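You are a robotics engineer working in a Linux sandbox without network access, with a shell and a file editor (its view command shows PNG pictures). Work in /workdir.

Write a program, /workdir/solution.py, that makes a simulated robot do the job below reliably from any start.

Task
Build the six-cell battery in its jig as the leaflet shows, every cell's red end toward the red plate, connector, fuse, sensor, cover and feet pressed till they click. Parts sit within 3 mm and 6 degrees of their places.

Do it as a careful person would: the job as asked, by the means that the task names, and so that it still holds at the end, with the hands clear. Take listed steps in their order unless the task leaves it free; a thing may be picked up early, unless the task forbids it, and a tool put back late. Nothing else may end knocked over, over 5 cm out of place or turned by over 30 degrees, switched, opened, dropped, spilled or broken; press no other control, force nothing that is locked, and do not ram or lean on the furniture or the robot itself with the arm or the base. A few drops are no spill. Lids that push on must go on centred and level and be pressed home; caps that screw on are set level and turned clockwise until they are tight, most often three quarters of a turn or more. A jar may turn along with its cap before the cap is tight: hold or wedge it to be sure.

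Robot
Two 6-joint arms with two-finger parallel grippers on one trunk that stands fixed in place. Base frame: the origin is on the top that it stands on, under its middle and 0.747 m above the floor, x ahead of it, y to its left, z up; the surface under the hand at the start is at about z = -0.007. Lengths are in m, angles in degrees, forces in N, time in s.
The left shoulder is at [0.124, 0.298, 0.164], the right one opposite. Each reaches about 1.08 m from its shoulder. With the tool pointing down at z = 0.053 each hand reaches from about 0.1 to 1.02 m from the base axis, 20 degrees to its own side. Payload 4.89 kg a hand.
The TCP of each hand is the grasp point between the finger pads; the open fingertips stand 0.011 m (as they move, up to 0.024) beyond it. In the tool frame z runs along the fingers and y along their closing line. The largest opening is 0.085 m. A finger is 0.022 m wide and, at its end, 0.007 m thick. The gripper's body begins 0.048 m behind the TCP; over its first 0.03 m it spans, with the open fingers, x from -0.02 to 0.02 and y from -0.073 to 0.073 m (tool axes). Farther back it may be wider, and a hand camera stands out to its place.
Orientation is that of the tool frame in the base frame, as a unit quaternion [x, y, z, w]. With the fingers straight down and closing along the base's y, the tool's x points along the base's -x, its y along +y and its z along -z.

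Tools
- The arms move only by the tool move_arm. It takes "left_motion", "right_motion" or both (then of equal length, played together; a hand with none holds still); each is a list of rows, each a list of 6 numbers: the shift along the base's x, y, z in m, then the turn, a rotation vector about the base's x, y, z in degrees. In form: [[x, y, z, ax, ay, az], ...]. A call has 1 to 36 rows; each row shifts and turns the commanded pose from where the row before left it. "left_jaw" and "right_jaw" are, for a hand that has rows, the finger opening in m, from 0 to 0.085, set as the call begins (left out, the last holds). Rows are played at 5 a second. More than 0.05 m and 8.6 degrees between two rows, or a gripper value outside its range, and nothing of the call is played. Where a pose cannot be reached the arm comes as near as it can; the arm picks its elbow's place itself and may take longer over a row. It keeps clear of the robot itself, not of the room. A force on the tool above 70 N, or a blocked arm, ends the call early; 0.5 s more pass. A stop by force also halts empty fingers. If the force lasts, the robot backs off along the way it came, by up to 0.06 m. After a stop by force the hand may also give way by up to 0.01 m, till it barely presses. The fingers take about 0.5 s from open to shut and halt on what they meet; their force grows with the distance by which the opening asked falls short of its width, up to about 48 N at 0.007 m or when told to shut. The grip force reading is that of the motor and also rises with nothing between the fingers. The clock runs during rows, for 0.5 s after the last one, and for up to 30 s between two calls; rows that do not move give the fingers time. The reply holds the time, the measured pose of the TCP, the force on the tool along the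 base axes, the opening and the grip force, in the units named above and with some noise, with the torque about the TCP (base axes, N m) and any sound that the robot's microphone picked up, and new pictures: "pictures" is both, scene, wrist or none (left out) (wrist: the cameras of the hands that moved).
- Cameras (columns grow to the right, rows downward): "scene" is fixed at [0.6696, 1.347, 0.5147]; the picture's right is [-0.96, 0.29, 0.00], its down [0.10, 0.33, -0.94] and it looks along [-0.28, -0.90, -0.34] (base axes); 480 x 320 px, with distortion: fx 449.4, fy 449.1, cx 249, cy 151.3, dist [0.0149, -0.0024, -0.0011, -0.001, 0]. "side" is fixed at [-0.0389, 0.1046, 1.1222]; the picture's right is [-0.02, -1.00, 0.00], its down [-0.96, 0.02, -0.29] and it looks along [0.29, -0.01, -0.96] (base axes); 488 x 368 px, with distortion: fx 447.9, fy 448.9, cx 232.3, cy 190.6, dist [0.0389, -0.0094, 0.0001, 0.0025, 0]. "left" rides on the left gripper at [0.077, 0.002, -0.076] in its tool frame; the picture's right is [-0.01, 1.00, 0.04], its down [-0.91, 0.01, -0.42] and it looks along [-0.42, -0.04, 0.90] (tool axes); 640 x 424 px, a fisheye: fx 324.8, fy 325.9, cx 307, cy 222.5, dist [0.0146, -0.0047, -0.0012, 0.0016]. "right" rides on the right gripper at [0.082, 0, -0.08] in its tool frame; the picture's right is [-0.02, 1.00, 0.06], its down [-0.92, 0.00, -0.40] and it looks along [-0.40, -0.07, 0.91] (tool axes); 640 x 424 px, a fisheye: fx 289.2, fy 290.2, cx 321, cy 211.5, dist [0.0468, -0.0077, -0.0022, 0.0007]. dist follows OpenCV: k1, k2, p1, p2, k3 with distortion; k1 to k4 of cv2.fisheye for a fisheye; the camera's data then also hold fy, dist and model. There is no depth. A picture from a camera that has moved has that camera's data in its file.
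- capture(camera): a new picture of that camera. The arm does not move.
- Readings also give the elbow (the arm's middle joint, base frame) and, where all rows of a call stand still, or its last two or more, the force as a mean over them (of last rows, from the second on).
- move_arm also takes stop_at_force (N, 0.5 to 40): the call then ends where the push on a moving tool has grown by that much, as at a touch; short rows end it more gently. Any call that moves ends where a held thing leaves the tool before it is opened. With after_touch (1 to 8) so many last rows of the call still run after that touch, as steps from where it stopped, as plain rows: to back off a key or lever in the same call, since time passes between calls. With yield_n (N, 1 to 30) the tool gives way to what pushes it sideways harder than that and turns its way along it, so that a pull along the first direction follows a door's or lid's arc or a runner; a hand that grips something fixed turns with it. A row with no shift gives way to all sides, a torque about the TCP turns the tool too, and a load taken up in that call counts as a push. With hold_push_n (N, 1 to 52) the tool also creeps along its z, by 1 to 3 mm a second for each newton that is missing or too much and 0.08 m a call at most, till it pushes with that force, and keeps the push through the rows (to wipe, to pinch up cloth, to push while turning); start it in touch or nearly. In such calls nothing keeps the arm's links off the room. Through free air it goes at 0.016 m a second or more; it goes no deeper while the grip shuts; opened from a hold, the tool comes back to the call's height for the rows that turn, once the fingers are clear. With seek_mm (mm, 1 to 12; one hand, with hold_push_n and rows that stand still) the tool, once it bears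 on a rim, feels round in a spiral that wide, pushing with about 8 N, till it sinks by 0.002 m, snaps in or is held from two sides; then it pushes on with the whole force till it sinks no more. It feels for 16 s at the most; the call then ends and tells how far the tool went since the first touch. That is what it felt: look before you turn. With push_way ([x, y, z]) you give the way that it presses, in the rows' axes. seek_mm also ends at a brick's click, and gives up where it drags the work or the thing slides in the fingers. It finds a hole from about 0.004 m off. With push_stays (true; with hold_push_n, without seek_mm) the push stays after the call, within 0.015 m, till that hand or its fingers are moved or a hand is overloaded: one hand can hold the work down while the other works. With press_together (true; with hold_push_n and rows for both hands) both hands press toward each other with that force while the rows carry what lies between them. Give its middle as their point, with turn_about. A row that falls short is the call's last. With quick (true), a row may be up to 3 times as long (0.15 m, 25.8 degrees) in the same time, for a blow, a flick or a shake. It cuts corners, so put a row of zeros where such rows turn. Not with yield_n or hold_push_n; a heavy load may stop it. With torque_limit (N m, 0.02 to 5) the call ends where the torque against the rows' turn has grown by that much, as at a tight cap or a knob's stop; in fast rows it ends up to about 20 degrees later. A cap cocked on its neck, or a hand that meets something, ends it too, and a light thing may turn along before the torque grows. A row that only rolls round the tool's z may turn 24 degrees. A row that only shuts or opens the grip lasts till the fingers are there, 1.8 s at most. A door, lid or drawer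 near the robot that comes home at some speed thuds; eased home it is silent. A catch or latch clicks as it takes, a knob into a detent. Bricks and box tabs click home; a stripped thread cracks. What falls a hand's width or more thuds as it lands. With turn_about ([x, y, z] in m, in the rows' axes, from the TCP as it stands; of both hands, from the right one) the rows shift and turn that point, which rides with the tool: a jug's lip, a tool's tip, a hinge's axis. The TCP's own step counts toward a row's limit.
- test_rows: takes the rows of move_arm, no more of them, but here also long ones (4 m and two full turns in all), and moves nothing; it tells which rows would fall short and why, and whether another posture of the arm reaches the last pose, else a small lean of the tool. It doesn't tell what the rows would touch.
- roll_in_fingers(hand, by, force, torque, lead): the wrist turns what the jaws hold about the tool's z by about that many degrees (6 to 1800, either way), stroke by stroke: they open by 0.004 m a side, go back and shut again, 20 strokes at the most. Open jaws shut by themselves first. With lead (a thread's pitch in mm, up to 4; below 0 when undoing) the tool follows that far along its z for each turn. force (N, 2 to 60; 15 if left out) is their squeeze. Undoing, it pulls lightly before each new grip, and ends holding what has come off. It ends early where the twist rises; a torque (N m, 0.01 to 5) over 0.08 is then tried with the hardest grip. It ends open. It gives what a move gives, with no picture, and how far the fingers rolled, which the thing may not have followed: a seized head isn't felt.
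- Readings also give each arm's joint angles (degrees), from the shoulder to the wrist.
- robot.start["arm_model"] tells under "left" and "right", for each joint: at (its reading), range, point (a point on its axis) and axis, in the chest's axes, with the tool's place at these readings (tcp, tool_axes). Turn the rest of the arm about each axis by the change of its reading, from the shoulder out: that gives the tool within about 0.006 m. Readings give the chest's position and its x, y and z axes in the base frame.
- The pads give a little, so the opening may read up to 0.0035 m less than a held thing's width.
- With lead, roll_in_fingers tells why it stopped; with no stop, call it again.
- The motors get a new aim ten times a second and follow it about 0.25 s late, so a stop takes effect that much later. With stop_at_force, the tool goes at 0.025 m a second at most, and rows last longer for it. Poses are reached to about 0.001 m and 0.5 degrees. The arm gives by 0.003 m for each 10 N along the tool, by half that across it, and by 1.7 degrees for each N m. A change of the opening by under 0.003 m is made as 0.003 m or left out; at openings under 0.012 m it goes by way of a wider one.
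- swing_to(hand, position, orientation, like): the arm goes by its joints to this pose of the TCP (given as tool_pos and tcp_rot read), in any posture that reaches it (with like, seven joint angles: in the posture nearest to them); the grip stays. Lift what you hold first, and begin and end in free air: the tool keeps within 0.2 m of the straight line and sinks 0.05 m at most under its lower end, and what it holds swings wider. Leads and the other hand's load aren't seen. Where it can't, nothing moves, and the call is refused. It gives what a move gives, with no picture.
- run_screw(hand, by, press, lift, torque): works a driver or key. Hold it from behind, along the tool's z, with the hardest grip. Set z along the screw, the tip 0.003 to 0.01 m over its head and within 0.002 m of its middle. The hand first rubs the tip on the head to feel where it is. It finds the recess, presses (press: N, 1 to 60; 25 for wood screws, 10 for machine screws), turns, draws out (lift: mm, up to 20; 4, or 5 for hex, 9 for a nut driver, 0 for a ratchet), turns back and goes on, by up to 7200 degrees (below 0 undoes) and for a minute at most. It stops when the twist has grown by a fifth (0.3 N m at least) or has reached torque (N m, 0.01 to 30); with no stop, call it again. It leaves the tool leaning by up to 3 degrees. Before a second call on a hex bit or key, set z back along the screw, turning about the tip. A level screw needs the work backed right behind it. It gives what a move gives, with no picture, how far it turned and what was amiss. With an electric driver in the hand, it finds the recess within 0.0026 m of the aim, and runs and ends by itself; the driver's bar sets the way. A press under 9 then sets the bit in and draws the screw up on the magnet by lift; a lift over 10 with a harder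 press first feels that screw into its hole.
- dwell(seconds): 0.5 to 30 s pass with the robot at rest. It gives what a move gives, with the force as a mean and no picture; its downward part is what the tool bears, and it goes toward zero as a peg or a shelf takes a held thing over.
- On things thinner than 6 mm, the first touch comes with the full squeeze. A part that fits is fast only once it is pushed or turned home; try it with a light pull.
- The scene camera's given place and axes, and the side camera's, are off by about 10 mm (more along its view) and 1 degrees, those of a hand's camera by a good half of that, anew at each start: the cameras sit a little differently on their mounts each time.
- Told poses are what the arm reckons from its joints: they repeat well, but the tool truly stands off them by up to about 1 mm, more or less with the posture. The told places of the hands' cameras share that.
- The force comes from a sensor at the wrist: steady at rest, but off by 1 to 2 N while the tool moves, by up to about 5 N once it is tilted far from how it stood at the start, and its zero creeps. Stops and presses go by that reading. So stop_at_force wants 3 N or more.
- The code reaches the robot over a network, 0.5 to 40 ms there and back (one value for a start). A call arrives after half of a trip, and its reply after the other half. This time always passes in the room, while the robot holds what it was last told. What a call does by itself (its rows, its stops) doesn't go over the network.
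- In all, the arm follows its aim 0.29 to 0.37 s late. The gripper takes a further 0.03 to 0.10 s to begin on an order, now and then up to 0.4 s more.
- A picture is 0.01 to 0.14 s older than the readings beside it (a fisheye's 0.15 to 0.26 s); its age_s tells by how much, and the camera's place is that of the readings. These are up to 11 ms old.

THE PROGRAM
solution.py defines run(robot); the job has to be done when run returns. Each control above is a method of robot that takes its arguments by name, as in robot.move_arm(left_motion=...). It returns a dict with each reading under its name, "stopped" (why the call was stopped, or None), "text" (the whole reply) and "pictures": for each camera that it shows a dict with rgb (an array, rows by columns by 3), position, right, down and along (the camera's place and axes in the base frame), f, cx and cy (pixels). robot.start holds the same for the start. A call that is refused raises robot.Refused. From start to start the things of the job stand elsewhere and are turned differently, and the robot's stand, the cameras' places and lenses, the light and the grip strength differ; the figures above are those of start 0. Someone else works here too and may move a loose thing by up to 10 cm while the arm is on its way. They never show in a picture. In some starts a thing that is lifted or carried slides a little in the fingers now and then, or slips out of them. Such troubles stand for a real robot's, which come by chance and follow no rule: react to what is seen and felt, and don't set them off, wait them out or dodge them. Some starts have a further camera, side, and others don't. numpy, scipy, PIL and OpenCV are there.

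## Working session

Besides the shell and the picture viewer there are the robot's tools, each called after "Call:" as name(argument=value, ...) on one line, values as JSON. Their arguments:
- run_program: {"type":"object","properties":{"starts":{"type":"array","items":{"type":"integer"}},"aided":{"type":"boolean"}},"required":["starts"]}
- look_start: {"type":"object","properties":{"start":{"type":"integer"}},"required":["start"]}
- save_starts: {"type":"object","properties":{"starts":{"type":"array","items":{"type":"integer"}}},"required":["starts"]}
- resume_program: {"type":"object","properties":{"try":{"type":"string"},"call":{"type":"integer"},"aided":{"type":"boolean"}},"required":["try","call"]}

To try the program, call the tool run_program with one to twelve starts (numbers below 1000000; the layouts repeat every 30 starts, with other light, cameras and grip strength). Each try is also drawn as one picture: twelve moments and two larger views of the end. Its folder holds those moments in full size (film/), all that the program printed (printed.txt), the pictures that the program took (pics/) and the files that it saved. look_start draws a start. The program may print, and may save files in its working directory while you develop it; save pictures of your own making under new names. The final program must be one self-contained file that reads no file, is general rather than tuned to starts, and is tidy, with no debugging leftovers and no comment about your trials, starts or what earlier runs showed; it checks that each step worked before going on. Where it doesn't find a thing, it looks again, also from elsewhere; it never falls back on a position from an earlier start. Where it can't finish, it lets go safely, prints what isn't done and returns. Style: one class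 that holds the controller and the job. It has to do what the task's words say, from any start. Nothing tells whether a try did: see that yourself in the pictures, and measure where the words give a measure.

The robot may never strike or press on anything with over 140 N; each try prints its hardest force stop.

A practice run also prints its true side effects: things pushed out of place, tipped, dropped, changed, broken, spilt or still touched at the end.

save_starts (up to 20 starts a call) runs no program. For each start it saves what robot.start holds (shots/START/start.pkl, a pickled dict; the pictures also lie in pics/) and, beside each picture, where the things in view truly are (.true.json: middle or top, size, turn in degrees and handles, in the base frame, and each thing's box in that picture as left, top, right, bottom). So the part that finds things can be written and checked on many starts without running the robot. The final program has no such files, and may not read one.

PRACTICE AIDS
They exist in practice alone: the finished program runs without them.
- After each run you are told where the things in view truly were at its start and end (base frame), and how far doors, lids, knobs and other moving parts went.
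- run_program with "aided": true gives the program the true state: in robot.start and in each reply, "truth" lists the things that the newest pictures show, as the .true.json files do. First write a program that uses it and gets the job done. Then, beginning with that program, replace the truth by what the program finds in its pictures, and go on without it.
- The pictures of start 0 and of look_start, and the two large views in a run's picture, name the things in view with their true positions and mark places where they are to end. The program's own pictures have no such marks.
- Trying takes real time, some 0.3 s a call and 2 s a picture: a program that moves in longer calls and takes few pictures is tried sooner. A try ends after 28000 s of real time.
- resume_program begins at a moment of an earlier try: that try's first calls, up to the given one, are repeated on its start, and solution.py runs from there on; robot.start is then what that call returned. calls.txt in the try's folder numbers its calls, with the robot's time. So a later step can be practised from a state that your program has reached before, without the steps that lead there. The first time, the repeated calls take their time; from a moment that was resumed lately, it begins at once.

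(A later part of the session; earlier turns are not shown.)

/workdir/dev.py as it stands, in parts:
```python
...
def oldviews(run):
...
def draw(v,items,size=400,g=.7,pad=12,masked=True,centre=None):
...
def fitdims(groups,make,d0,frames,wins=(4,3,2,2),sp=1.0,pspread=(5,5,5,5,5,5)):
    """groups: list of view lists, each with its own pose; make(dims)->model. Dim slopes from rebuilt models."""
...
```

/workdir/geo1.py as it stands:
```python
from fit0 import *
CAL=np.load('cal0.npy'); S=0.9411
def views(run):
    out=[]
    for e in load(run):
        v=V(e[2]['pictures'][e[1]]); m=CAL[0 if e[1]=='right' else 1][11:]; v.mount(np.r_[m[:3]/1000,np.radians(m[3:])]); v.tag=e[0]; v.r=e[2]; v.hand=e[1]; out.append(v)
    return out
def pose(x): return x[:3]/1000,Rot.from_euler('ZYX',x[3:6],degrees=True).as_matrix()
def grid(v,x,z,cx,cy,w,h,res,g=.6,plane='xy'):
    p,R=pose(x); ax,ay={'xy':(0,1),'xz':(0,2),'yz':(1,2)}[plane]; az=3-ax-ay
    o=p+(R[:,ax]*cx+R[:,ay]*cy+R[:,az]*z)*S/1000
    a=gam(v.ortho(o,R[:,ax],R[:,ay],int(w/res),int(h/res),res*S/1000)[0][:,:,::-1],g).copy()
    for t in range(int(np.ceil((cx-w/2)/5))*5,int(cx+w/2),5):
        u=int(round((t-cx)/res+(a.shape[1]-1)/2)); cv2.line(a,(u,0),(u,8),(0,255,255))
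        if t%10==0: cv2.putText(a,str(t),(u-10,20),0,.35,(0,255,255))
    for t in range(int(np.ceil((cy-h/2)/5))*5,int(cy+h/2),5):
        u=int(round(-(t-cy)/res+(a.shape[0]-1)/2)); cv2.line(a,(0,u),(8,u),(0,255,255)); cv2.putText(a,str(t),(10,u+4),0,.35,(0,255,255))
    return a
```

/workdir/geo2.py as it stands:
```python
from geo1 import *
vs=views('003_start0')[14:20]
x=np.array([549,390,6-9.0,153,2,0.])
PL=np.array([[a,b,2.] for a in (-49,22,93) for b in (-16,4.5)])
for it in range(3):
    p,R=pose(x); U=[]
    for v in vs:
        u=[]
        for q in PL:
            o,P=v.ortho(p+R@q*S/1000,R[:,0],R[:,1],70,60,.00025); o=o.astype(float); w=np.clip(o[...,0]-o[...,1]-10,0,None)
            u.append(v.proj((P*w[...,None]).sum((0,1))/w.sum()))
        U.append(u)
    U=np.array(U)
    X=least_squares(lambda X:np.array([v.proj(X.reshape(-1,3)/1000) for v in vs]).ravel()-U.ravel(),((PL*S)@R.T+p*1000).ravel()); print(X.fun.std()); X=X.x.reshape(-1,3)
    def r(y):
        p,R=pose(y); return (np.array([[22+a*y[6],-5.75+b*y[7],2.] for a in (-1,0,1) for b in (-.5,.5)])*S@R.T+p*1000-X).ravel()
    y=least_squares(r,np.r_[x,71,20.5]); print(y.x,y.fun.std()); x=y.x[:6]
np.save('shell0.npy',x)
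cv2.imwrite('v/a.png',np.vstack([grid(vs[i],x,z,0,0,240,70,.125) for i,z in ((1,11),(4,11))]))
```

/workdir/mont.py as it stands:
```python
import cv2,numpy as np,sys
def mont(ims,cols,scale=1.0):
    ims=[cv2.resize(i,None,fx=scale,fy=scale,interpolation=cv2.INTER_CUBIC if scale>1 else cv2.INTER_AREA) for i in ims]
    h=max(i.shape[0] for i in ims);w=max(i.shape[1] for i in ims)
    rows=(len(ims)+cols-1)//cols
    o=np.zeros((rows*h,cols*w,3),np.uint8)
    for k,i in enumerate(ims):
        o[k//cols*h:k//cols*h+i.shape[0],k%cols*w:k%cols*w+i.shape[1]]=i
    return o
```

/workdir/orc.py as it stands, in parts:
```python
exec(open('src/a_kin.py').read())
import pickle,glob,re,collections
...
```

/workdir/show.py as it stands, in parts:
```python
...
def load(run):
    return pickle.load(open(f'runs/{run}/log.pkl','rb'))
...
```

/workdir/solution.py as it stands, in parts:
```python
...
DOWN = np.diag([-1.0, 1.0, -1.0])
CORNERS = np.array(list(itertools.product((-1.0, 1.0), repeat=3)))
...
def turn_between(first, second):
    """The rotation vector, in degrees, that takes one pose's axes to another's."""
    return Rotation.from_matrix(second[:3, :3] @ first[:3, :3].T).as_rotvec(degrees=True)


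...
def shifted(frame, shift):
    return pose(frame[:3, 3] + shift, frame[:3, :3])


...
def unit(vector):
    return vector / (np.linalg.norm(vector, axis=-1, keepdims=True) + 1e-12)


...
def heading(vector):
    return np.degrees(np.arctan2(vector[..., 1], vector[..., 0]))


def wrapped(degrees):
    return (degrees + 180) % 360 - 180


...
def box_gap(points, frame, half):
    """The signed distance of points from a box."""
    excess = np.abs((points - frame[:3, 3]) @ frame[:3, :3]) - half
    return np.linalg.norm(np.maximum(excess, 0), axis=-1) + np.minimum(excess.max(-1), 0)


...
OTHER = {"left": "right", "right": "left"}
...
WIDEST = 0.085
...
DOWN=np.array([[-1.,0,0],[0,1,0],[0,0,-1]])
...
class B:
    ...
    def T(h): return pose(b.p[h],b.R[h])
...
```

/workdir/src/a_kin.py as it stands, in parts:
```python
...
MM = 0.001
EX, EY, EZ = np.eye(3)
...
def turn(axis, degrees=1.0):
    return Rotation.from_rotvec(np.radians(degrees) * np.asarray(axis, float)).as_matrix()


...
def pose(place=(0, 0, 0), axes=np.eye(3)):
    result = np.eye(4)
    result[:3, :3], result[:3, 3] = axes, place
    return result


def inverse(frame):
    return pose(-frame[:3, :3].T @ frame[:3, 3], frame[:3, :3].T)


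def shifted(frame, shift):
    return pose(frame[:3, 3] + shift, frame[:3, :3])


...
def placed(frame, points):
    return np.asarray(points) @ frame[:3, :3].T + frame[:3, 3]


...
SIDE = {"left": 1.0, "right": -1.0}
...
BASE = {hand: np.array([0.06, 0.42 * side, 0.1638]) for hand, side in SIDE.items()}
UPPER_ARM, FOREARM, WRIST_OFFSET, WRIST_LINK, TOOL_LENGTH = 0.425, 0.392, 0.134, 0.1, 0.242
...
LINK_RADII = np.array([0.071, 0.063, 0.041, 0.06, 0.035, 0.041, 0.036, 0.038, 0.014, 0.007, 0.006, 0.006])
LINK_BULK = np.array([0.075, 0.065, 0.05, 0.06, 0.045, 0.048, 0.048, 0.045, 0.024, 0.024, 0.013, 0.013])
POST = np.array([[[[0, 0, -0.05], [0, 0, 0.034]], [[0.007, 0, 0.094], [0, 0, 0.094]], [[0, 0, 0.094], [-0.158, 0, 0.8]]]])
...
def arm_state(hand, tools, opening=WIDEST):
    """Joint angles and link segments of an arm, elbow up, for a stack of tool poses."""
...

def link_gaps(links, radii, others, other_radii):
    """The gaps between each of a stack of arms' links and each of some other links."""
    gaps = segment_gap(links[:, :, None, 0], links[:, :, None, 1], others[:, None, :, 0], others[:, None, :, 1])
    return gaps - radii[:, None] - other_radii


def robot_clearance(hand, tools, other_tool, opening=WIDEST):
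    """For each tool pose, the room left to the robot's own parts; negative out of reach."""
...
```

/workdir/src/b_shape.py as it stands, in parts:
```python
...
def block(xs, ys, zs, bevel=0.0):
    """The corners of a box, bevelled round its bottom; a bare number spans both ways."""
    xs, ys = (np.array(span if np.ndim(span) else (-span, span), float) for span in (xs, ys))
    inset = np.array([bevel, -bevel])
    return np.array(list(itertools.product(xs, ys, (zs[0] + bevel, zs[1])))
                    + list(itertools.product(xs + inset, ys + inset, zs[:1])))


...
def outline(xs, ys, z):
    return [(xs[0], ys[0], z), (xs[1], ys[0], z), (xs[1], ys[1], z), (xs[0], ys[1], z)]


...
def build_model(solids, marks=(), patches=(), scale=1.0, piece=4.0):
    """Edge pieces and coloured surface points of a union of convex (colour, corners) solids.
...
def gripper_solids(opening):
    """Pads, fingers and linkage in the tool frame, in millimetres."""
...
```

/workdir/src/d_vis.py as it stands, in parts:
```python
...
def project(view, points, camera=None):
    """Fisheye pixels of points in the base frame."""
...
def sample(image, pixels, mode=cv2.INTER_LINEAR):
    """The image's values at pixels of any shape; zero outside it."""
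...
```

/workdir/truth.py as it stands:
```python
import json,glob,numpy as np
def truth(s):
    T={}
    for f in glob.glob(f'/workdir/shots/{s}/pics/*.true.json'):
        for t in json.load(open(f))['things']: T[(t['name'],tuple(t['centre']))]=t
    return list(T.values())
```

View /workdir/v/a.png

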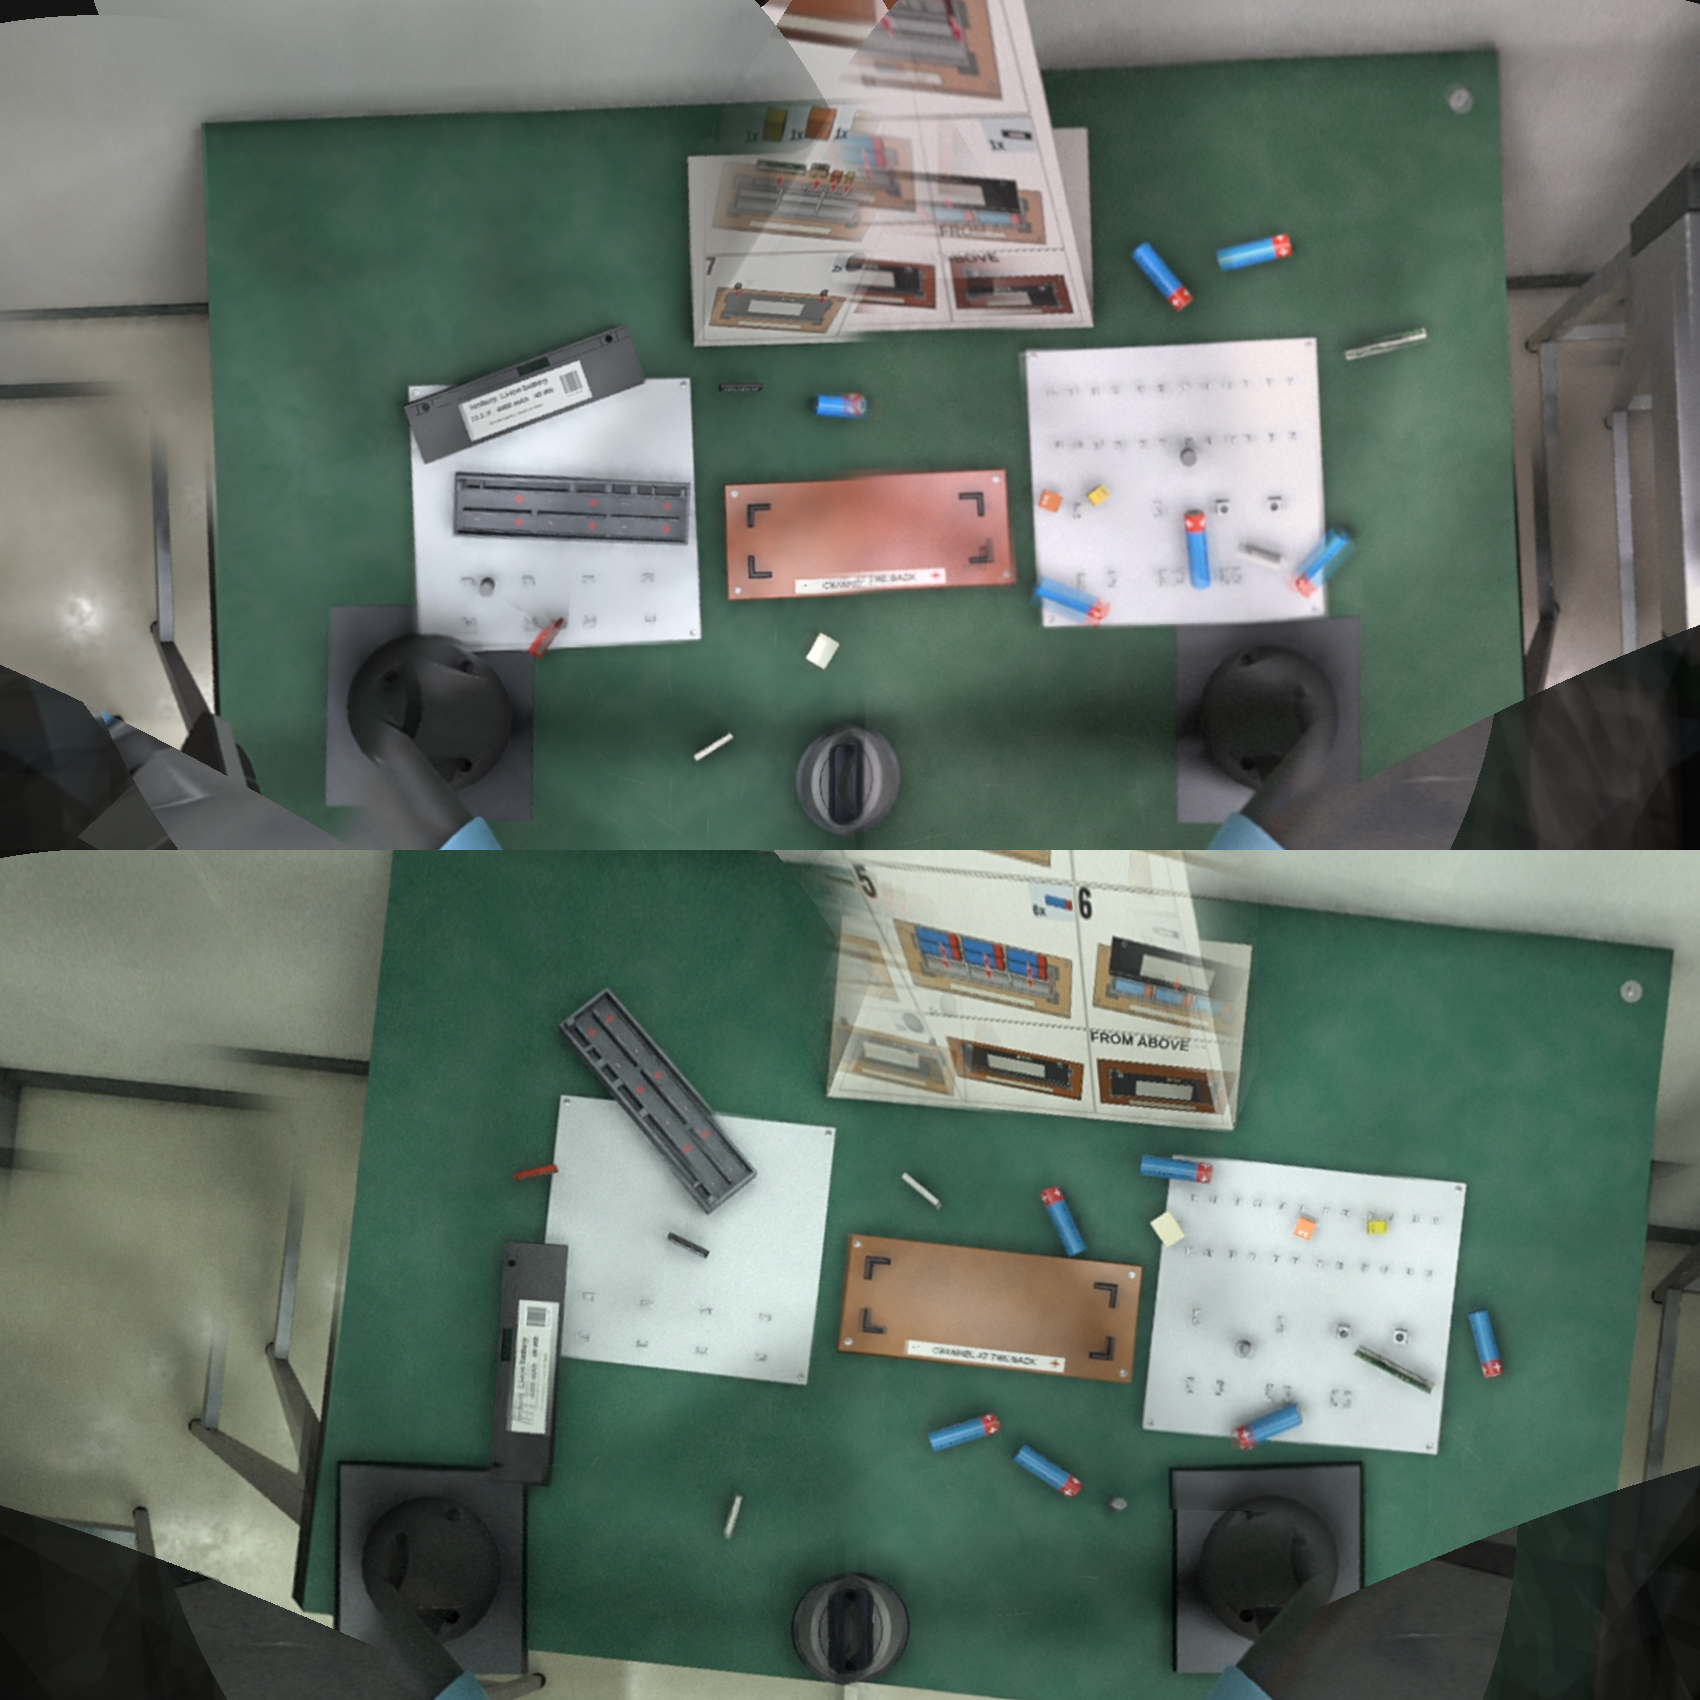

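View /workdir/v/b.png

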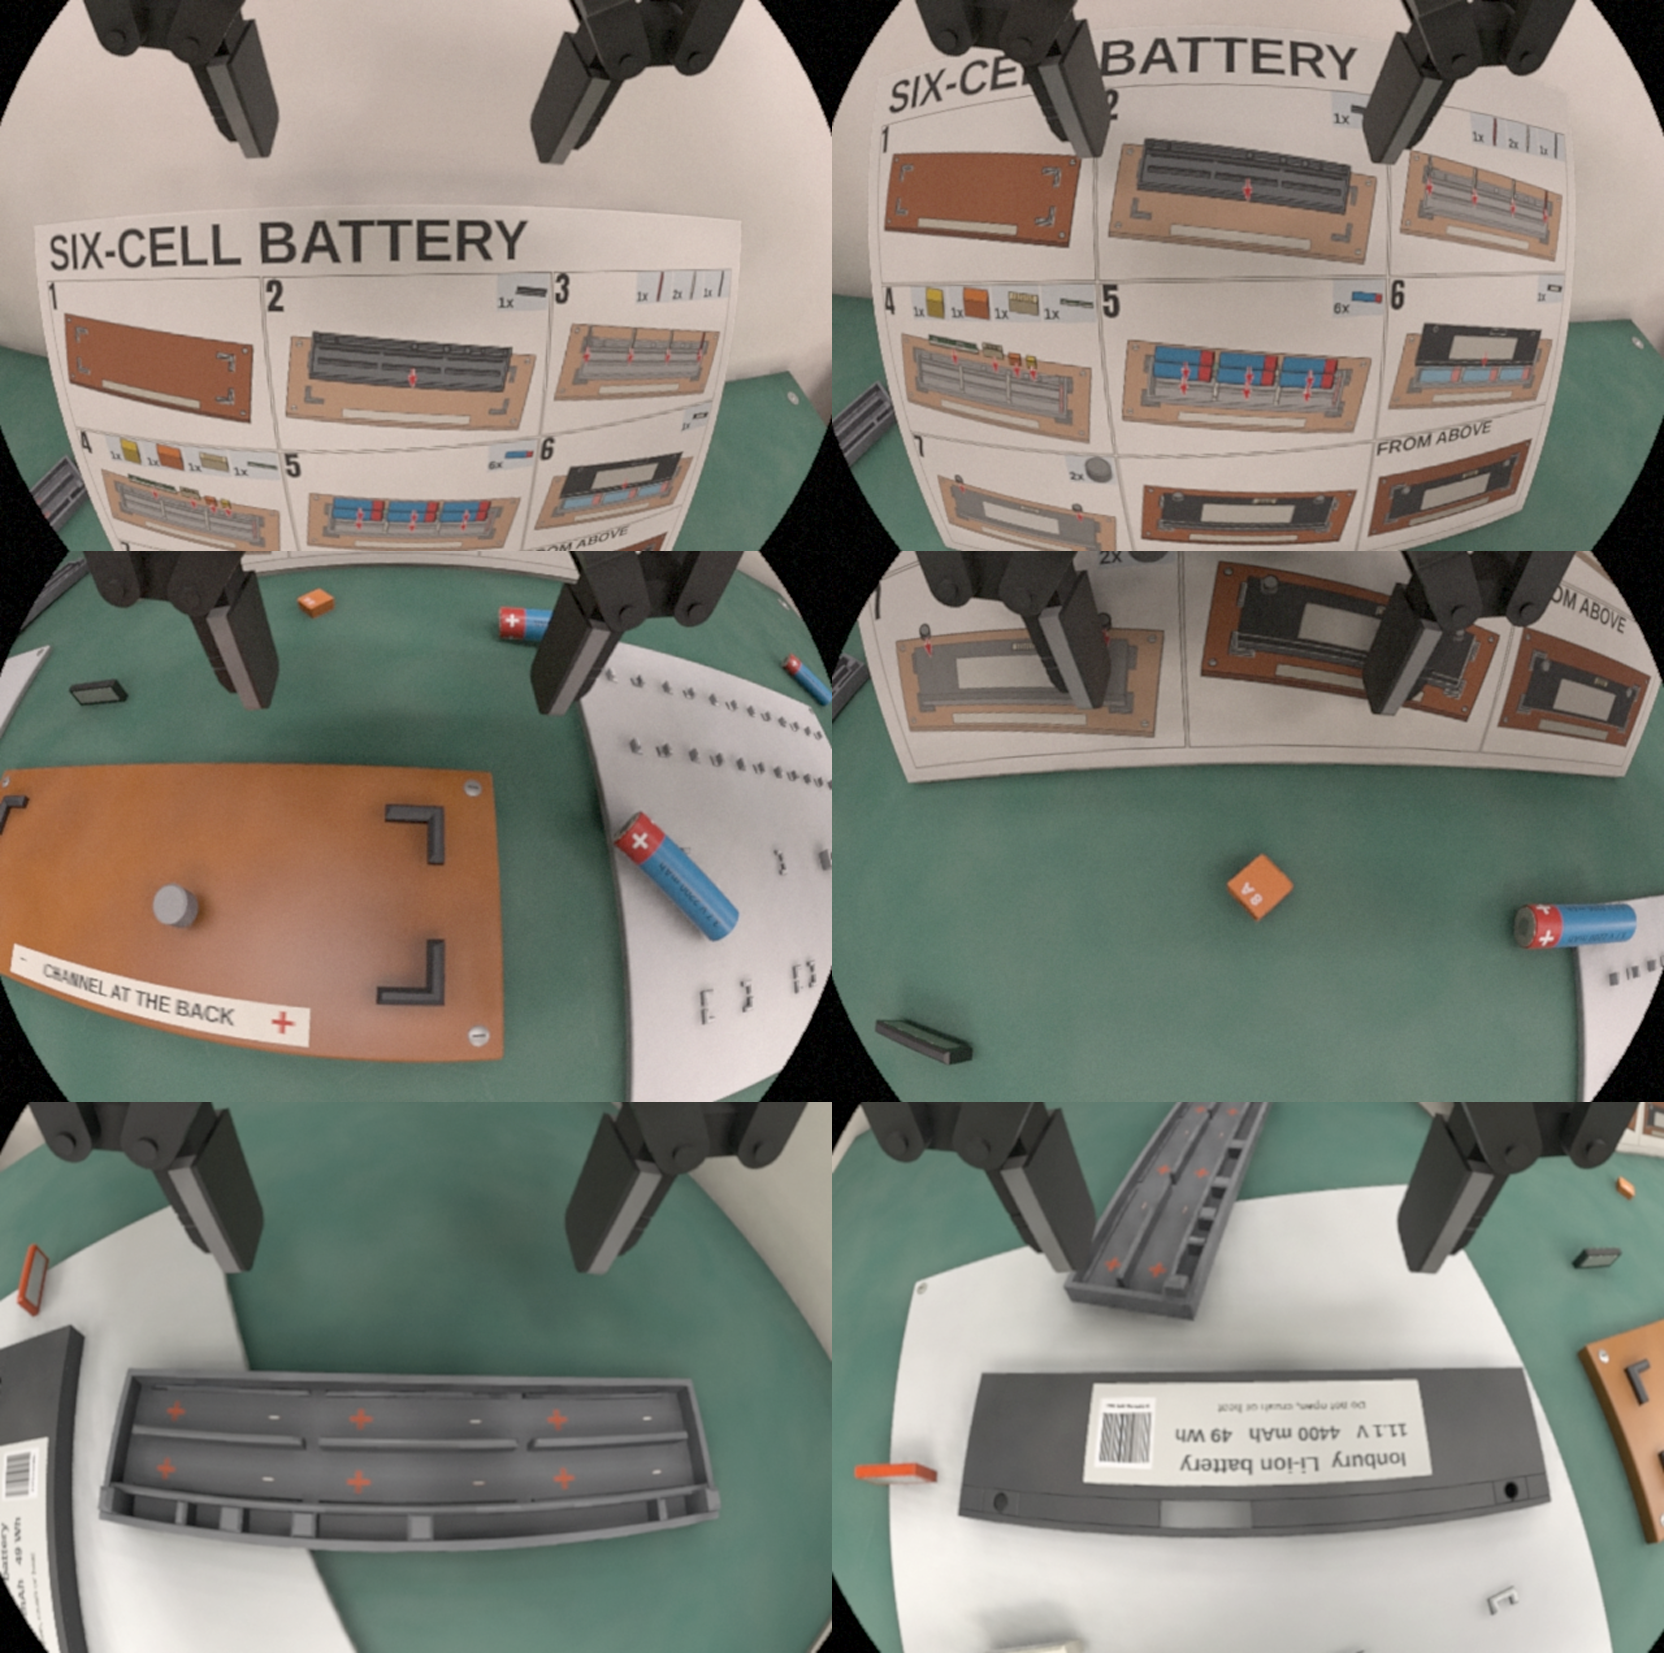

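```bash
cd /workdir && df -h . | tail -1; du -sh runs/*; ls runs/007_start1/pics | head -8; head -5 runs/007_start1/calls.txt | cut -c1-200; mkdir -p old && mv ba?.py geo2.py orc*.py old/ && cat > g3.py <<'E'
from dev import *
vs=oldviews('006_start0'); CAL=np.load('cal0.npy'); S=.9411
Fs=[pose(c[:3]*MM,turn(EZ,c[5]-90)) for c in CAL]
def mk(d):
    solids = [("jig", block(d[6], d[7], (-d[8], 0)))]
    for sx, sy in itertools.product((1, -1), repeat=2):
        for xs, ys in (((d[0], d[0] + d[4]), (d[1] - d[5], d[1] + d[4])), ((d[0] - d[5], d[0]), (d[1], d[1] + d[4]))):
            solids.append(("black", block(xs, ys, (0, d[2])) * [sx, sy, 1] + [0, d[3], 0]))
    return build_model(solids, [outline((-d[9], d[9]), (d[10], d[11]), 0.1)], scale=S, piece=5)
for d0 in ([113.2,29.6,6,0,5,16,139.7,54.6,10,75.3,-51.6,-38.25],[113.5,30,7,0,6,16,139.7,54.6,10,75.3,-51.6,-38.25]):
    d,F=fitdims([vs[:12],vs[12:]],mk,d0,Fs,(3,3,2,2,2))
m=mk(d); v3=oldviews('003_start0')
pr=build_model([('a',block((92,142),(8,56),(-10,6)))])
cv2.imwrite('v/a.png',mont([draw(v,[(m,F[0])],500,centre=(pr,F[0]),g=.5) for v in (v3[11],vs[3])]+[draw(v,[(m,F[1])],500,centre=(pr,F[1]),g=.5) for v in (vs[14],vs[18])],2))
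np.save('jig0.npy',np.array(F))
E
python g3.py
```

```text
/dev/vda        252G  1.7G   80G   3% /
29M	runs/003_start0
20M	runs/004_start0
5.0M	runs/005_start0
32M	runs/006_start0
21M	runs/007_start1
22M	runs/007_start14
22M	runs/007_start7
5.3M	runs/008_start2
5.9M	runs/008_start3
5.3M	runs/008_start4
000_left.json
000_left.png
000_right.json
000_right.png
000_scene.json
000_scene.png
000_side.json
000_side.png
1 3.9 s move_arm
2 5.8 s move_arm
3 7.7 s move_arm
4 9.7 s move_arm
5 11.6 s move_arm
mad 0.2503713376684637 dims [113.28  29.56   3.79   0.19   5.96  15.96 139.62  54.59   8.93  75.36 -51.54 -38.2 ]
mad 0.2505501359106995 dims [113.28  29.56   3.79   0.19   5.96  15.96 139.62  54.59   8.93  75.36 -51.54 -38.2 ]
```

View /workdir/v/a.png

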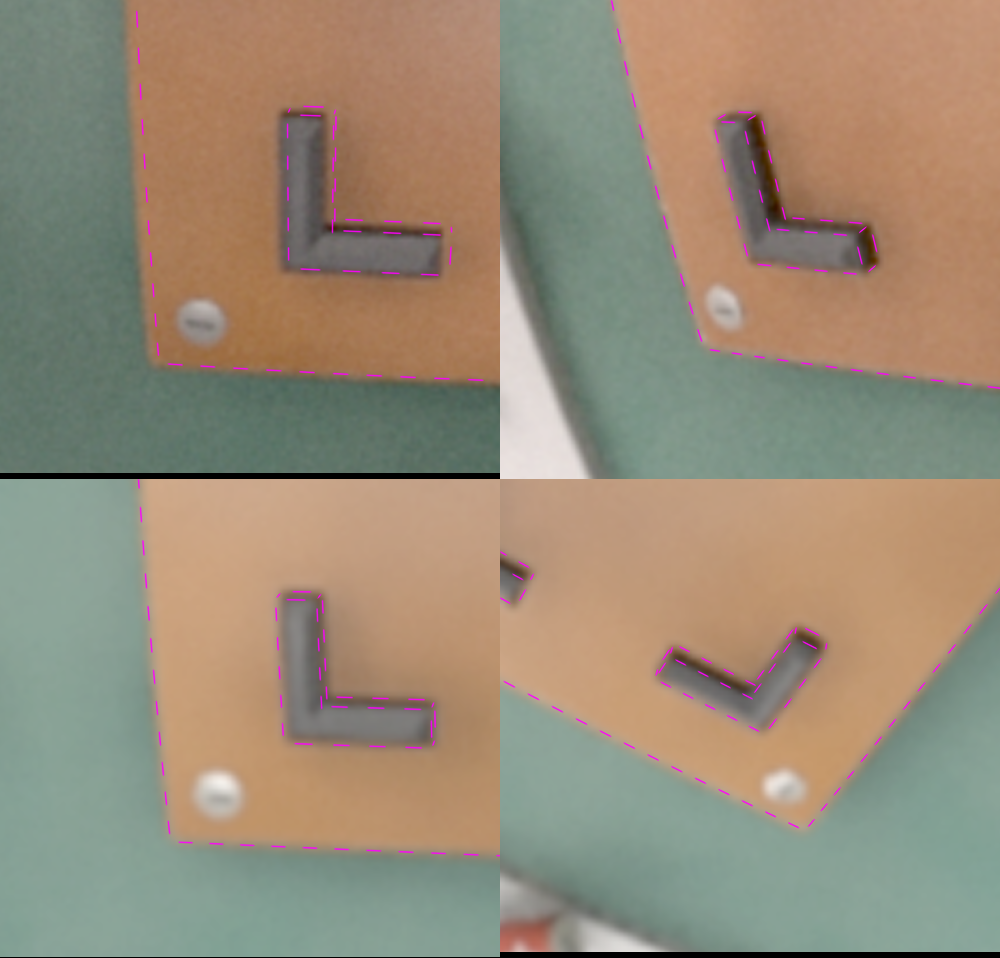

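```bash
cd /workdir
python - <<'E'
import re
s=open('src/a_kin.py').read()
s=s.replace('''def link_gaps(''','''def tool_poses(hand, joints):
    """The tool poses for a stack of joint angles."""
    side = SIDE[hand]
    pan, lift, bend, wrist, swing, roll = np.radians(joints).T[..., None]
    ahead = EX * np.cos(pan) - side * EY * np.sin(pan)
    inward, pitch = side * np.cross(ahead, EZ), lift + bend - wrist
    link = ahead * np.cos(pitch) - EZ * np.sin(pitch)
    z = inward * np.cos(swing) - np.sin(swing) * (ahead * np.sin(pitch) + EZ * np.cos(pitch))
    x = side * np.sin(roll) * np.cross(z, link) - link * np.cos(roll)
    place = (BASE[hand] + ahead * (UPPER_ARM * np.sin(lift) + FOREARM * np.sin(lift + bend))
             + EZ * (UPPER_ARM * np.cos(lift) + FOREARM * np.cos(lift + bend))
             + WRIST_OFFSET * inward + WRIST_LINK * link + TOOL_LENGTH * z)
    return pose(place, np.stack([x, np.cross(z, x), z], -1))


def link_gaps(''')
s=s.replace('''    result = np.eye(4)
    result[:3, :3], result[:3, 3] = axes, place
    return result
''','''    """A 4 x 4 pose, or a stack of them."""
    result = np.zeros(np.broadcast_shapes(np.shape(place)[:-1], np.shape(axes)[:-2]) + (4, 4))
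    result[..., :3, :3], result[..., :3, 3], result[..., 3, 3] = axes, place, 1
    return result
''')
s=s.replace("return pose(frame[:3, 3] + shift, frame[:3, :3])","return pose(frame[..., :3, 3] + shift, frame[..., :3, :3])")
s=s.replace("return np.asarray(points) @ frame[:3, :3].T + frame[:3, 3]","""origin = frame[:3, 3] if frame.ndim == 2 else frame[..., None, :3, 3]
    return np.asarray(points) @ np.swapaxes(frame[..., :3, :3], -1, -2) + origin""")
s=s.replace("0.045, 0.024, 0.024, 0.013, 0.013])","0.045, 0.022, 0.03, 0.013, 0.013])")
open('src/a_kin.py','w').write(s)
E
cat > t1.py <<'E'
from dev import *
rng=np.random.default_rng(0)
for h in SIDE:
    q=rng.uniform([-100,-30,40,60,40,-170],[100,50,140,150,140,170],(200,6)); T=tool_poses(h,q); print(np.percentile(np.abs(arm_state(h,T)[0]-q).max(1),[50,90]))
for s in range(30):
    st=pickle.load(open(f'shots/{s}/start.pkl','rb'))
    print(s,st['left_tool_pos'],np.round(st['left_tcp_rot'],1),st['right_tool_pos'],np.round(st['right_tcp_rot'],1),list(st['pictures']))
E
python t1.py | head -14; cat > g4.py <<'E'
from dev import *
import dev
vs=oldviews('006_start0'); ims=[]
for v in (vs[2],vs[14]):
    sol=gripper_solids(v.opening); pm=build_model([s for s in sol if s[0]=='pad'][:1])
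    ims.append(draw(v,[(pm,v.tool)],600,masked=False,pad=50,g=.45))
    print(placed(inverse(v.tool),v.camera[:3,3]),v.opening)
print([v.opening for v in vs])
cv2.imwrite('v/a.png',mont(ims,2))
E
python g4.py
```

```text
[0. 0.]
[0. 0.]
0 [0.445, 0.4688, 0.2613] [ 0.  1. -0. -0.] [0.4744, 0.0169, 0.2517] [0. 1. 0. 0.] ['scene', 'right', 'left', 'side']
1 [0.426, 0.62, 0.24] [0. 1. 0. 0.] [0.3867, 0.0303, 0.3221] [0. 1. 0. 0.] ['scene', 'right', 'left', 'side']
2 [0.614, 0.2176, 0.2686] [0. 1. 0. 0.] [0.5976, -0.2182, 0.3078] [ 0.  1. -0.  0.] ['scene', 'right', 'left', 'side']
3 [0.5463, 0.1295, 0.2917] [0. 1. 0. 0.] [0.521, -0.3808, 0.2531] [0. 1. 0. 0.] ['scene', 'right', 'left', 'side']
4 [0.5558, 0.0746, 0.2999] [-0.  1.  0.  0.] [0.4853, -0.377, 0.322] [0. 1. 0. 0.] ['scene', 'right', 'left', 'side']
5 [0.5912, 0.2662, 0.3351] [0. 1. 0. 0.] [0.6348, -0.2626, 0.2935] [-0.  1.  0.  0.] ['scene', 'right', 'left', 'side']
6 [0.5146, 0.2234, 0.2656] [0. 1. 0. 0.] [0.5178, -0.2158, 0.3] [ 0.  1.  0. -0.] ['scene', 'right', 'left', 'side']
7 [0.6439, 0.0686, 0.2386] [0. 1. 0. 0.] [0.468, -0.8118, 0.2821] [0. 1. 0. 0.] ['scene', 'right', 'left', 'side']
8 [0.609, 0.4299, 0.3062] [0. 1. 0. 0.] [0.5487, -0.1186, 0.2584] [0. 1. 0. 0.] ['scene', 'right', 'left', 'side']
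9 [0.352, 0.5045, 0.2579] [0. 1. 0. 0.] [0.4742, 0.0275, 0.2577] [0. 1. 0. 0.] ['scene', 'right', 'left', 'side']
10 [0.5353, 0.1675, 0.2381] [0. 1. 0. 0.] [0.3656, -0.8448, 0.3038] [ 0.  1.  0. -0.] ['scene', 'right', 'left', 'side']
11 [0.4999, 0.2538, 0.2877] [0. 1. 0. 0.] [0.5281, -0.1902, 0.3094] [0. 1. 0. 0.] ['scene', 'right', 'left', 'side']
[ 0.09  0.   -0.08] 0.04
[ 0.07  0.   -0.07] 0.0403
[0.0853, 0.06, 0.04, 0.02, 0.0, 0.0853, 0.0853, 0.0853, 0.0853, 0.0853, 0.0853, 0.0304, 0.0853, 0.0603, 0.0403, 0.0203, 0.0, 0.0853, 0.0853, 0.0853, 0.0853, 0.0853, 0.0853, 0.0299]
```

View /workdir/v/a.png

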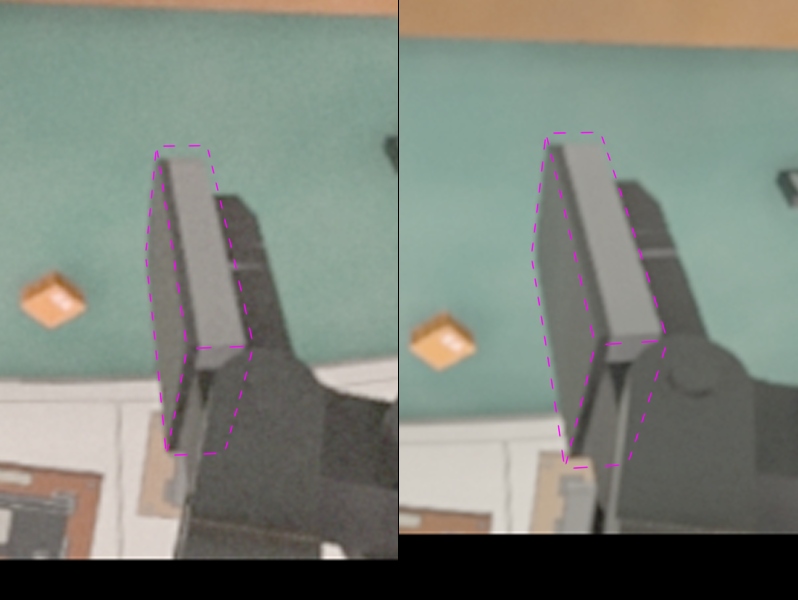

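```bash
cd /workdir && cat > src/c_parts.py <<'E'


# ---------------------------------------------------------------- the kit, at its nominal size

JIG_HALF = np.array([139.62, 54.59])


def jig_model(scale):
    """The jig, from the middle of its top face; x runs to the plus end, y to the back."""
    solids = [("jig", block(*JIG_HALF, (-9, 0)))]
    for mirror in CORNERS[1::2]:
        solids += [("black", block((113.28, 119.26), (13.58, 35.54), (0, 3.8)) * mirror),
                   ("black", block((97.3, 113.28), (29.56, 35.54), (0, 3.8)) * mirror)]
    return build_model(solids, [outline((-75.36, 75.36), (-51.54, -38.2), 0.1)], scale=scale, piece=7)
E
mkdir -p probes && cat > probes/data.py <<'E'

STILL = [[0.0] * 6]
PARK_JOINTS = [(pan, -22, 112, 90, 90, 0) for pan in (-30, -80, 20, -130, 60)]
SURVEY = ((-84, 0.3), (-62, 0.36), (-36, 0.36), (-10, 0.36), (16, 0.36), (42, 0.36), (68, 0.36))

def rows_through(start, targets, stride=0.045, sweep=8.0):
    rows = []
    for target in targets:
        shift, twist = target[:3, 3] - start[:3, 3], turn_between(start, target)
        count = int(np.ceil(max(np.linalg.norm(shift) / stride, np.linalg.norm(twist) / sweep, 1)))
        rows += [(np.r_[shift, twist] / count).tolist()] * count
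        start = target
    return rows

def arc(hand, start, goal):
    ends = arm_state(hand, [start, goal])[0]
    path = tool_poses(hand, np.linspace(*ends, 40))
    twists = Rotation.from_matrix(path[1:, :3, :3] @ path[:-1, :3, :3].transpose(0, 2, 1)).magnitude()
    effort = np.r_[0, np.maximum(np.linalg.norm(np.diff(path[:, :3, 3], axis=0), axis=1) / 0.043, np.degrees(twists) / 7.8).cumsum()]
    shares = np.interp(np.linspace(0, effort[-1], int(effort[-1]) + 2), effort, np.linspace(0, 1, 40))[1:-1]
    path = tool_poses(hand, ends[0] + shares[:, None] * (ends[1] - ends[0]))
    path[:, 2, 3] = start[2, 3] + shares * (goal[2, 3] - start[2, 3])
    return np.concatenate([path, [goal]])

class B:
    def __init__(self, robot):
        self.robot, self.reply = robot, robot.start
        self.aim = {h: self.tool(h) for h in SIDE}
        self.level, self.boxes = 0.0, []
        self.chance = np.random.default_rng(0)
        self.parks = {h: tool_poses(h, np.array(PARK_JOINTS)) for h in SIDE}
        self.log, self.truth = [], {}
    def tool(self, hand):
        return pose(self.reply[hand + "_tool_pos"], Rotation.from_quat(self.reply[hand + "_tcp_rot"]).as_matrix())
    def move(self, hand, targets, jaw=None, rest=0, **options):
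        rows = rows_through(self.aim[hand], targets) + STILL * rest
        if jaw is not None: options[hand + "_jaw"] = jaw
        pictures = options.pop('pictures', 'none')
        chunks = np.array_split(np.array(rows), (len(rows) + 35) // 36)
        for k, chunk in enumerate(chunks):
            motion = {hand + "_motion": chunk.tolist()}
            t = self.robot.test_rows(**motion)
            if hand + " hand would fall short" in t:
                self.aim[hand] = self.tool(hand); raise RuntimeError(str(t[hand + " hand would fall short"])[:150])
            self.reply = self.robot.move_arm(**motion, **options, pictures=pictures if k == len(chunks) - 1 else 'none')
            if self.reply["stopped"] or "out of reach" in self.reply["text"]:
                self.aim[hand] = self.tool(hand); raise RuntimeError('stopped ' + self.reply['text'][-200:])
        if len(targets): self.aim[hand] = targets[-1]
    def room(self, hand, tools, other):
        links = arm_state(hand, tools)[1][:, 3:]
        points = np.linspace(links[:, :, 0], links[:, :, 1], 4)
        gaps = [points[..., 2] - self.level - 0.04] + [box_gap(points, *box) for box in self.boxes]
        return np.minimum(robot_clearance(hand, tools, other) - 0.005, (np.min(gaps, 0) - LINK_BULK[3:]).min((0, 2)))
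    def route(self, hand, goal, other, tries):
        start = self.aim[hand]
        floor = min(0, self.room(hand, start, other)[0] - MM)
        top = max(start[2, 3], goal[2, 3])
        for attempt in range(tries):
            if attempt < 4:
                stops = [shifted(end, (top - end[2, 3] + 0.05 * (attempt - 1)) * EZ) for end in (start, goal) if attempt]
            else:
                ends = arm_state(hand, [start, goal])[0]
                easy = np.array([0, -5, 105, 100, 90, 0]) + ends * [1, 0, 0, 0, 0, 1] + self.chance.normal(0, min(attempt, 20), (2, 6))
                stops = list(tool_poses(hand, ends + self.chance.uniform(0, 1, (2, 6)) * (easy - ends)))
            stops = [start] + stops + [goal]
            if (self.room(hand, stops, other) < floor).any(): continue
            path = np.concatenate([arc(hand, a, b) for a, b in zip(stops, stops[1:]) if b is goal or not np.allclose(a, b)])
            if (self.room(hand, path, other) >= floor).all(): return path
    def go(self, hand, goal, **options):
        other = OTHER[hand]
        for tries in (6, 80):
            for park in [self.aim[other]] + list(self.parks[other]):
                if self.room(hand, goal, park)[0] < 0: continue
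                path = self.route(hand, goal, park, tries)
                if path is None: continue
                if park is not self.aim[other]:
                    away = self.route(other, park, self.aim[hand], 80)
                    if away is None: continue
                    self.move(other, away)
                return self.move(hand, path, **options)
        raise RuntimeError("no way")
    def shoot(self, hand, goal, tag, jaw=WIDEST):
        try: self.go(hand, goal, rest=2, pictures='wrist', jaw=jaw)
        except RuntimeError as e:
            print(tag, hand, e); return None
        p = self.reply['pictures'][hand]
        told = pose(p['position'], Rotation.from_matrix(np.stack([p['right'], p['down'], p['along']], 1)).as_matrix())
        v = Record(hand=hand, tag=tag, told=told, camera=told, focal=np.array([p['f'], p['fy']]), centre=np.array([p['cx'], p['cy']]), distortion=p['dist'],
                   tool=self.tool(hand), aim=self.aim[hand], joints=self.reply[hand + '_joint angles'], other=self.tool(OTHER[hand]), opening=self.reply[hand + '_opening'],
                   png=cv2.imencode('.png', p['rgb'])[1], truth=self.reply.get('truth'))
        self.log.append(v)
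        for t in v.truth or []: self.truth[(t['name'],) + tuple(np.round(np.array(t['centre'][:2]) / .02))] = t
        return v
    def cam_in_tool(self, hand):
        v = [v for v in self.log if v.hand == hand][0]
        return inverse(v.tool) @ v.told
    def view_poses(self, hand, point, distance, tilts, rolls=(0,)):
        c = self.cam_in_tool(hand)
        spot = placed(c, distance * unit(np.array([0, -0.15, 1])))
        axes = np.array([turn(EZ, yaw) @ turn(EY, tilt) @ turn(EX, roll) @ DOWN for yaw in range(0, 360, 15) for tilt in tilts for roll in rolls])
        T = pose(point - axes @ spot, axes)
        return T[np.max([self.room(hand, T, p) for p in self.parks[OTHER[hand]]], 0) > 0.01]
    def cost(self, hand, T):
        return np.abs(arm_state(hand, T)[0] - arm_state(hand, self.aim[hand])[0]).max(1) / 40 + np.linalg.norm(T[:, :3, 3] - self.aim[hand][:3, 3], axis=1) / .3
    def find_jig(self):
        X, Y = np.meshgrid(np.arange(0.1, 0.6, .002), np.arange(-.5, .5, .002), indexing='ij'); P = np.stack([X, Y, 0 * X + .004], -1); acc = 0; W = 1e-20
        for v in self.log:
            im = cv2.imdecode(v.png, 1).astype(np.float32); uv = project(v, P); c = sample(im, uv)
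            w = (-unit(P - v.camera[:3, 3])[..., 2]) ** 10 * (uv[..., 1] < 290) * (c.sum(-1) > 30)
            acc = acc + w * ((c[..., 0] > 1.15 * c[..., 1]) & (c[..., 0] > 1.25 * c[..., 2])); W = W + w
        m = (acc / W).astype(np.float32) * 2 - 1; best = (-1e9,)
        g = np.stack(np.meshgrid(np.arange(-90, 91), np.arange(-90, 91), indexing='ij'), -1) * 2.
        for yaw in range(-120, -59, 2):
            q = np.abs(g @ turn(EZ, yaw)[:2, :2]); k = 2. * (q < JIG_HALF).all(-1) - (q < JIG_HALF + 18).all(-1)
            r = cv2.filter2D(m, -1, k.astype(np.float32)); i = np.unravel_index(r.argmax(), r.shape)
            if r[i] > best[0]: best = (r[i], pose(P[i], turn(EZ, yaw)))
        return best[1]
    def run(self):
        import pickle
        first = 'right' if -self.aim['right'][1, 3] < self.aim['left'][1, 3] else 'left'
        for hand in (first, OTHER[first]):
            s = SIDE[hand]
            for pan, r in (SURVEY if hand == first else SURVEY[::-1]):
                self.shoot(hand, pose(BASE[hand] * [1, 1, 0] + turn(EZ, s * pan) @ EX * r + 0.26 * EZ, turn(EZ, s * (pan + 90)) @ turn(EY, 15) @ DOWN), 'survey')
        jig = self.find_jig(); print('jig', jig[:3, 3], heading(jig[:3, 0]))
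        self.boxes = [(jig @ pose((0, .39, 0)), np.array([.28, .2, .31])), (jig @ pose((0, .94, 0)), np.array([2, .5, 2]))]
        things = list(self.truth.values())
        for hand in (OTHER[first], first):
            for k, (yaw, tilt, roll, dist, dx) in enumerate(((0, 0, 0, .2, 0), (0, 22, 0, .17, 0), (-90, 10, 0, .19, 0), (90, 10, 0, .19, 0), (150, -5, 0, .2, 0), (0, -22, 0, .3, 0))):
                T = self.view_poses(hand, placed(jig, (0, 0, 0)) if k < 5 else placed(jig, (0, .22, .08)), dist, (tilt,), (roll,))
                if len(T): self.shoot(hand, T[np.abs(wrapped(heading(-T[:, :3, 0]) - SIDE[hand] * yaw)).argmin()], 'jig' if k < 5 else 'leaflet', jaw=(.085, .085, .085, .085, .085, .03)[k])
            mine = [t for t in things if t['centre'][1] * SIDE[hand] >= 0] + [dict(name='tray', centre=placed(jig, (-.311 * SIDE[hand], y, 0))) for y in (-.03, .1)]
            while mine:
                t = min(mine, key=lambda t: np.linalg.norm(self.aim[hand][:3, 3] - t['centre'])); mine = [m for m in mine if m is not t]
                big = t['name'] in ('tray', 'battery shell', 'battery cover'); seen = None
                for tilts in ((0, -10, 10), (0, 10, 20)):
                    for dist in (.18 if big else .17, .21, .26):
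                        T = self.view_poses(hand, np.array(t['centre']), dist, tilts, (0, -15, 15))
                        if len(T): break
                    else: print('no view', t['name']); break
                    rays = unit((T @ self.cam_in_tool(hand))[:, :3, 3] - t['centre'])
                    c = self.cost(hand, T) + 3 * (1 + T[:, 2, 2]) + (0 if seen is None else 30 * np.maximum(rays @ seen - .85, 0))
                    self.shoot(hand, T[c.argmin()], (t['name'], tuple(t['centre']))); seen = rays[c.argmin()]
        pickle.dump((jig, self.log), open('views.pkl', 'wb')); print(len(self.log), 'views', len(things), 'things', self.reply['time'])

def run(robot):
    B(robot).run()
E
cat src/*.py probes/data.py > solution.py && python -c "
import solution as s, numpy as np
print(s.tool_poses('left',np.array(s.PARK_JOINTS))[:,:3,3], s.robot_clearance('left',s.tool_poses('left',np.array(s.PARK_JOINTS)),None))"
```

```text
[[ 0.4152065   0.47034869  0.31585314]
 [ 0.249753    0.72446748  0.31585314]
 [ 0.32689167  0.18025955  0.31585314]
 [-0.05126475  0.76106715  0.31585314]
 [ 0.11034869  0.0647935   0.31585314]] [0.14914181 0.21841181 0.24293559 0.24293559 0.0867636 ]
```

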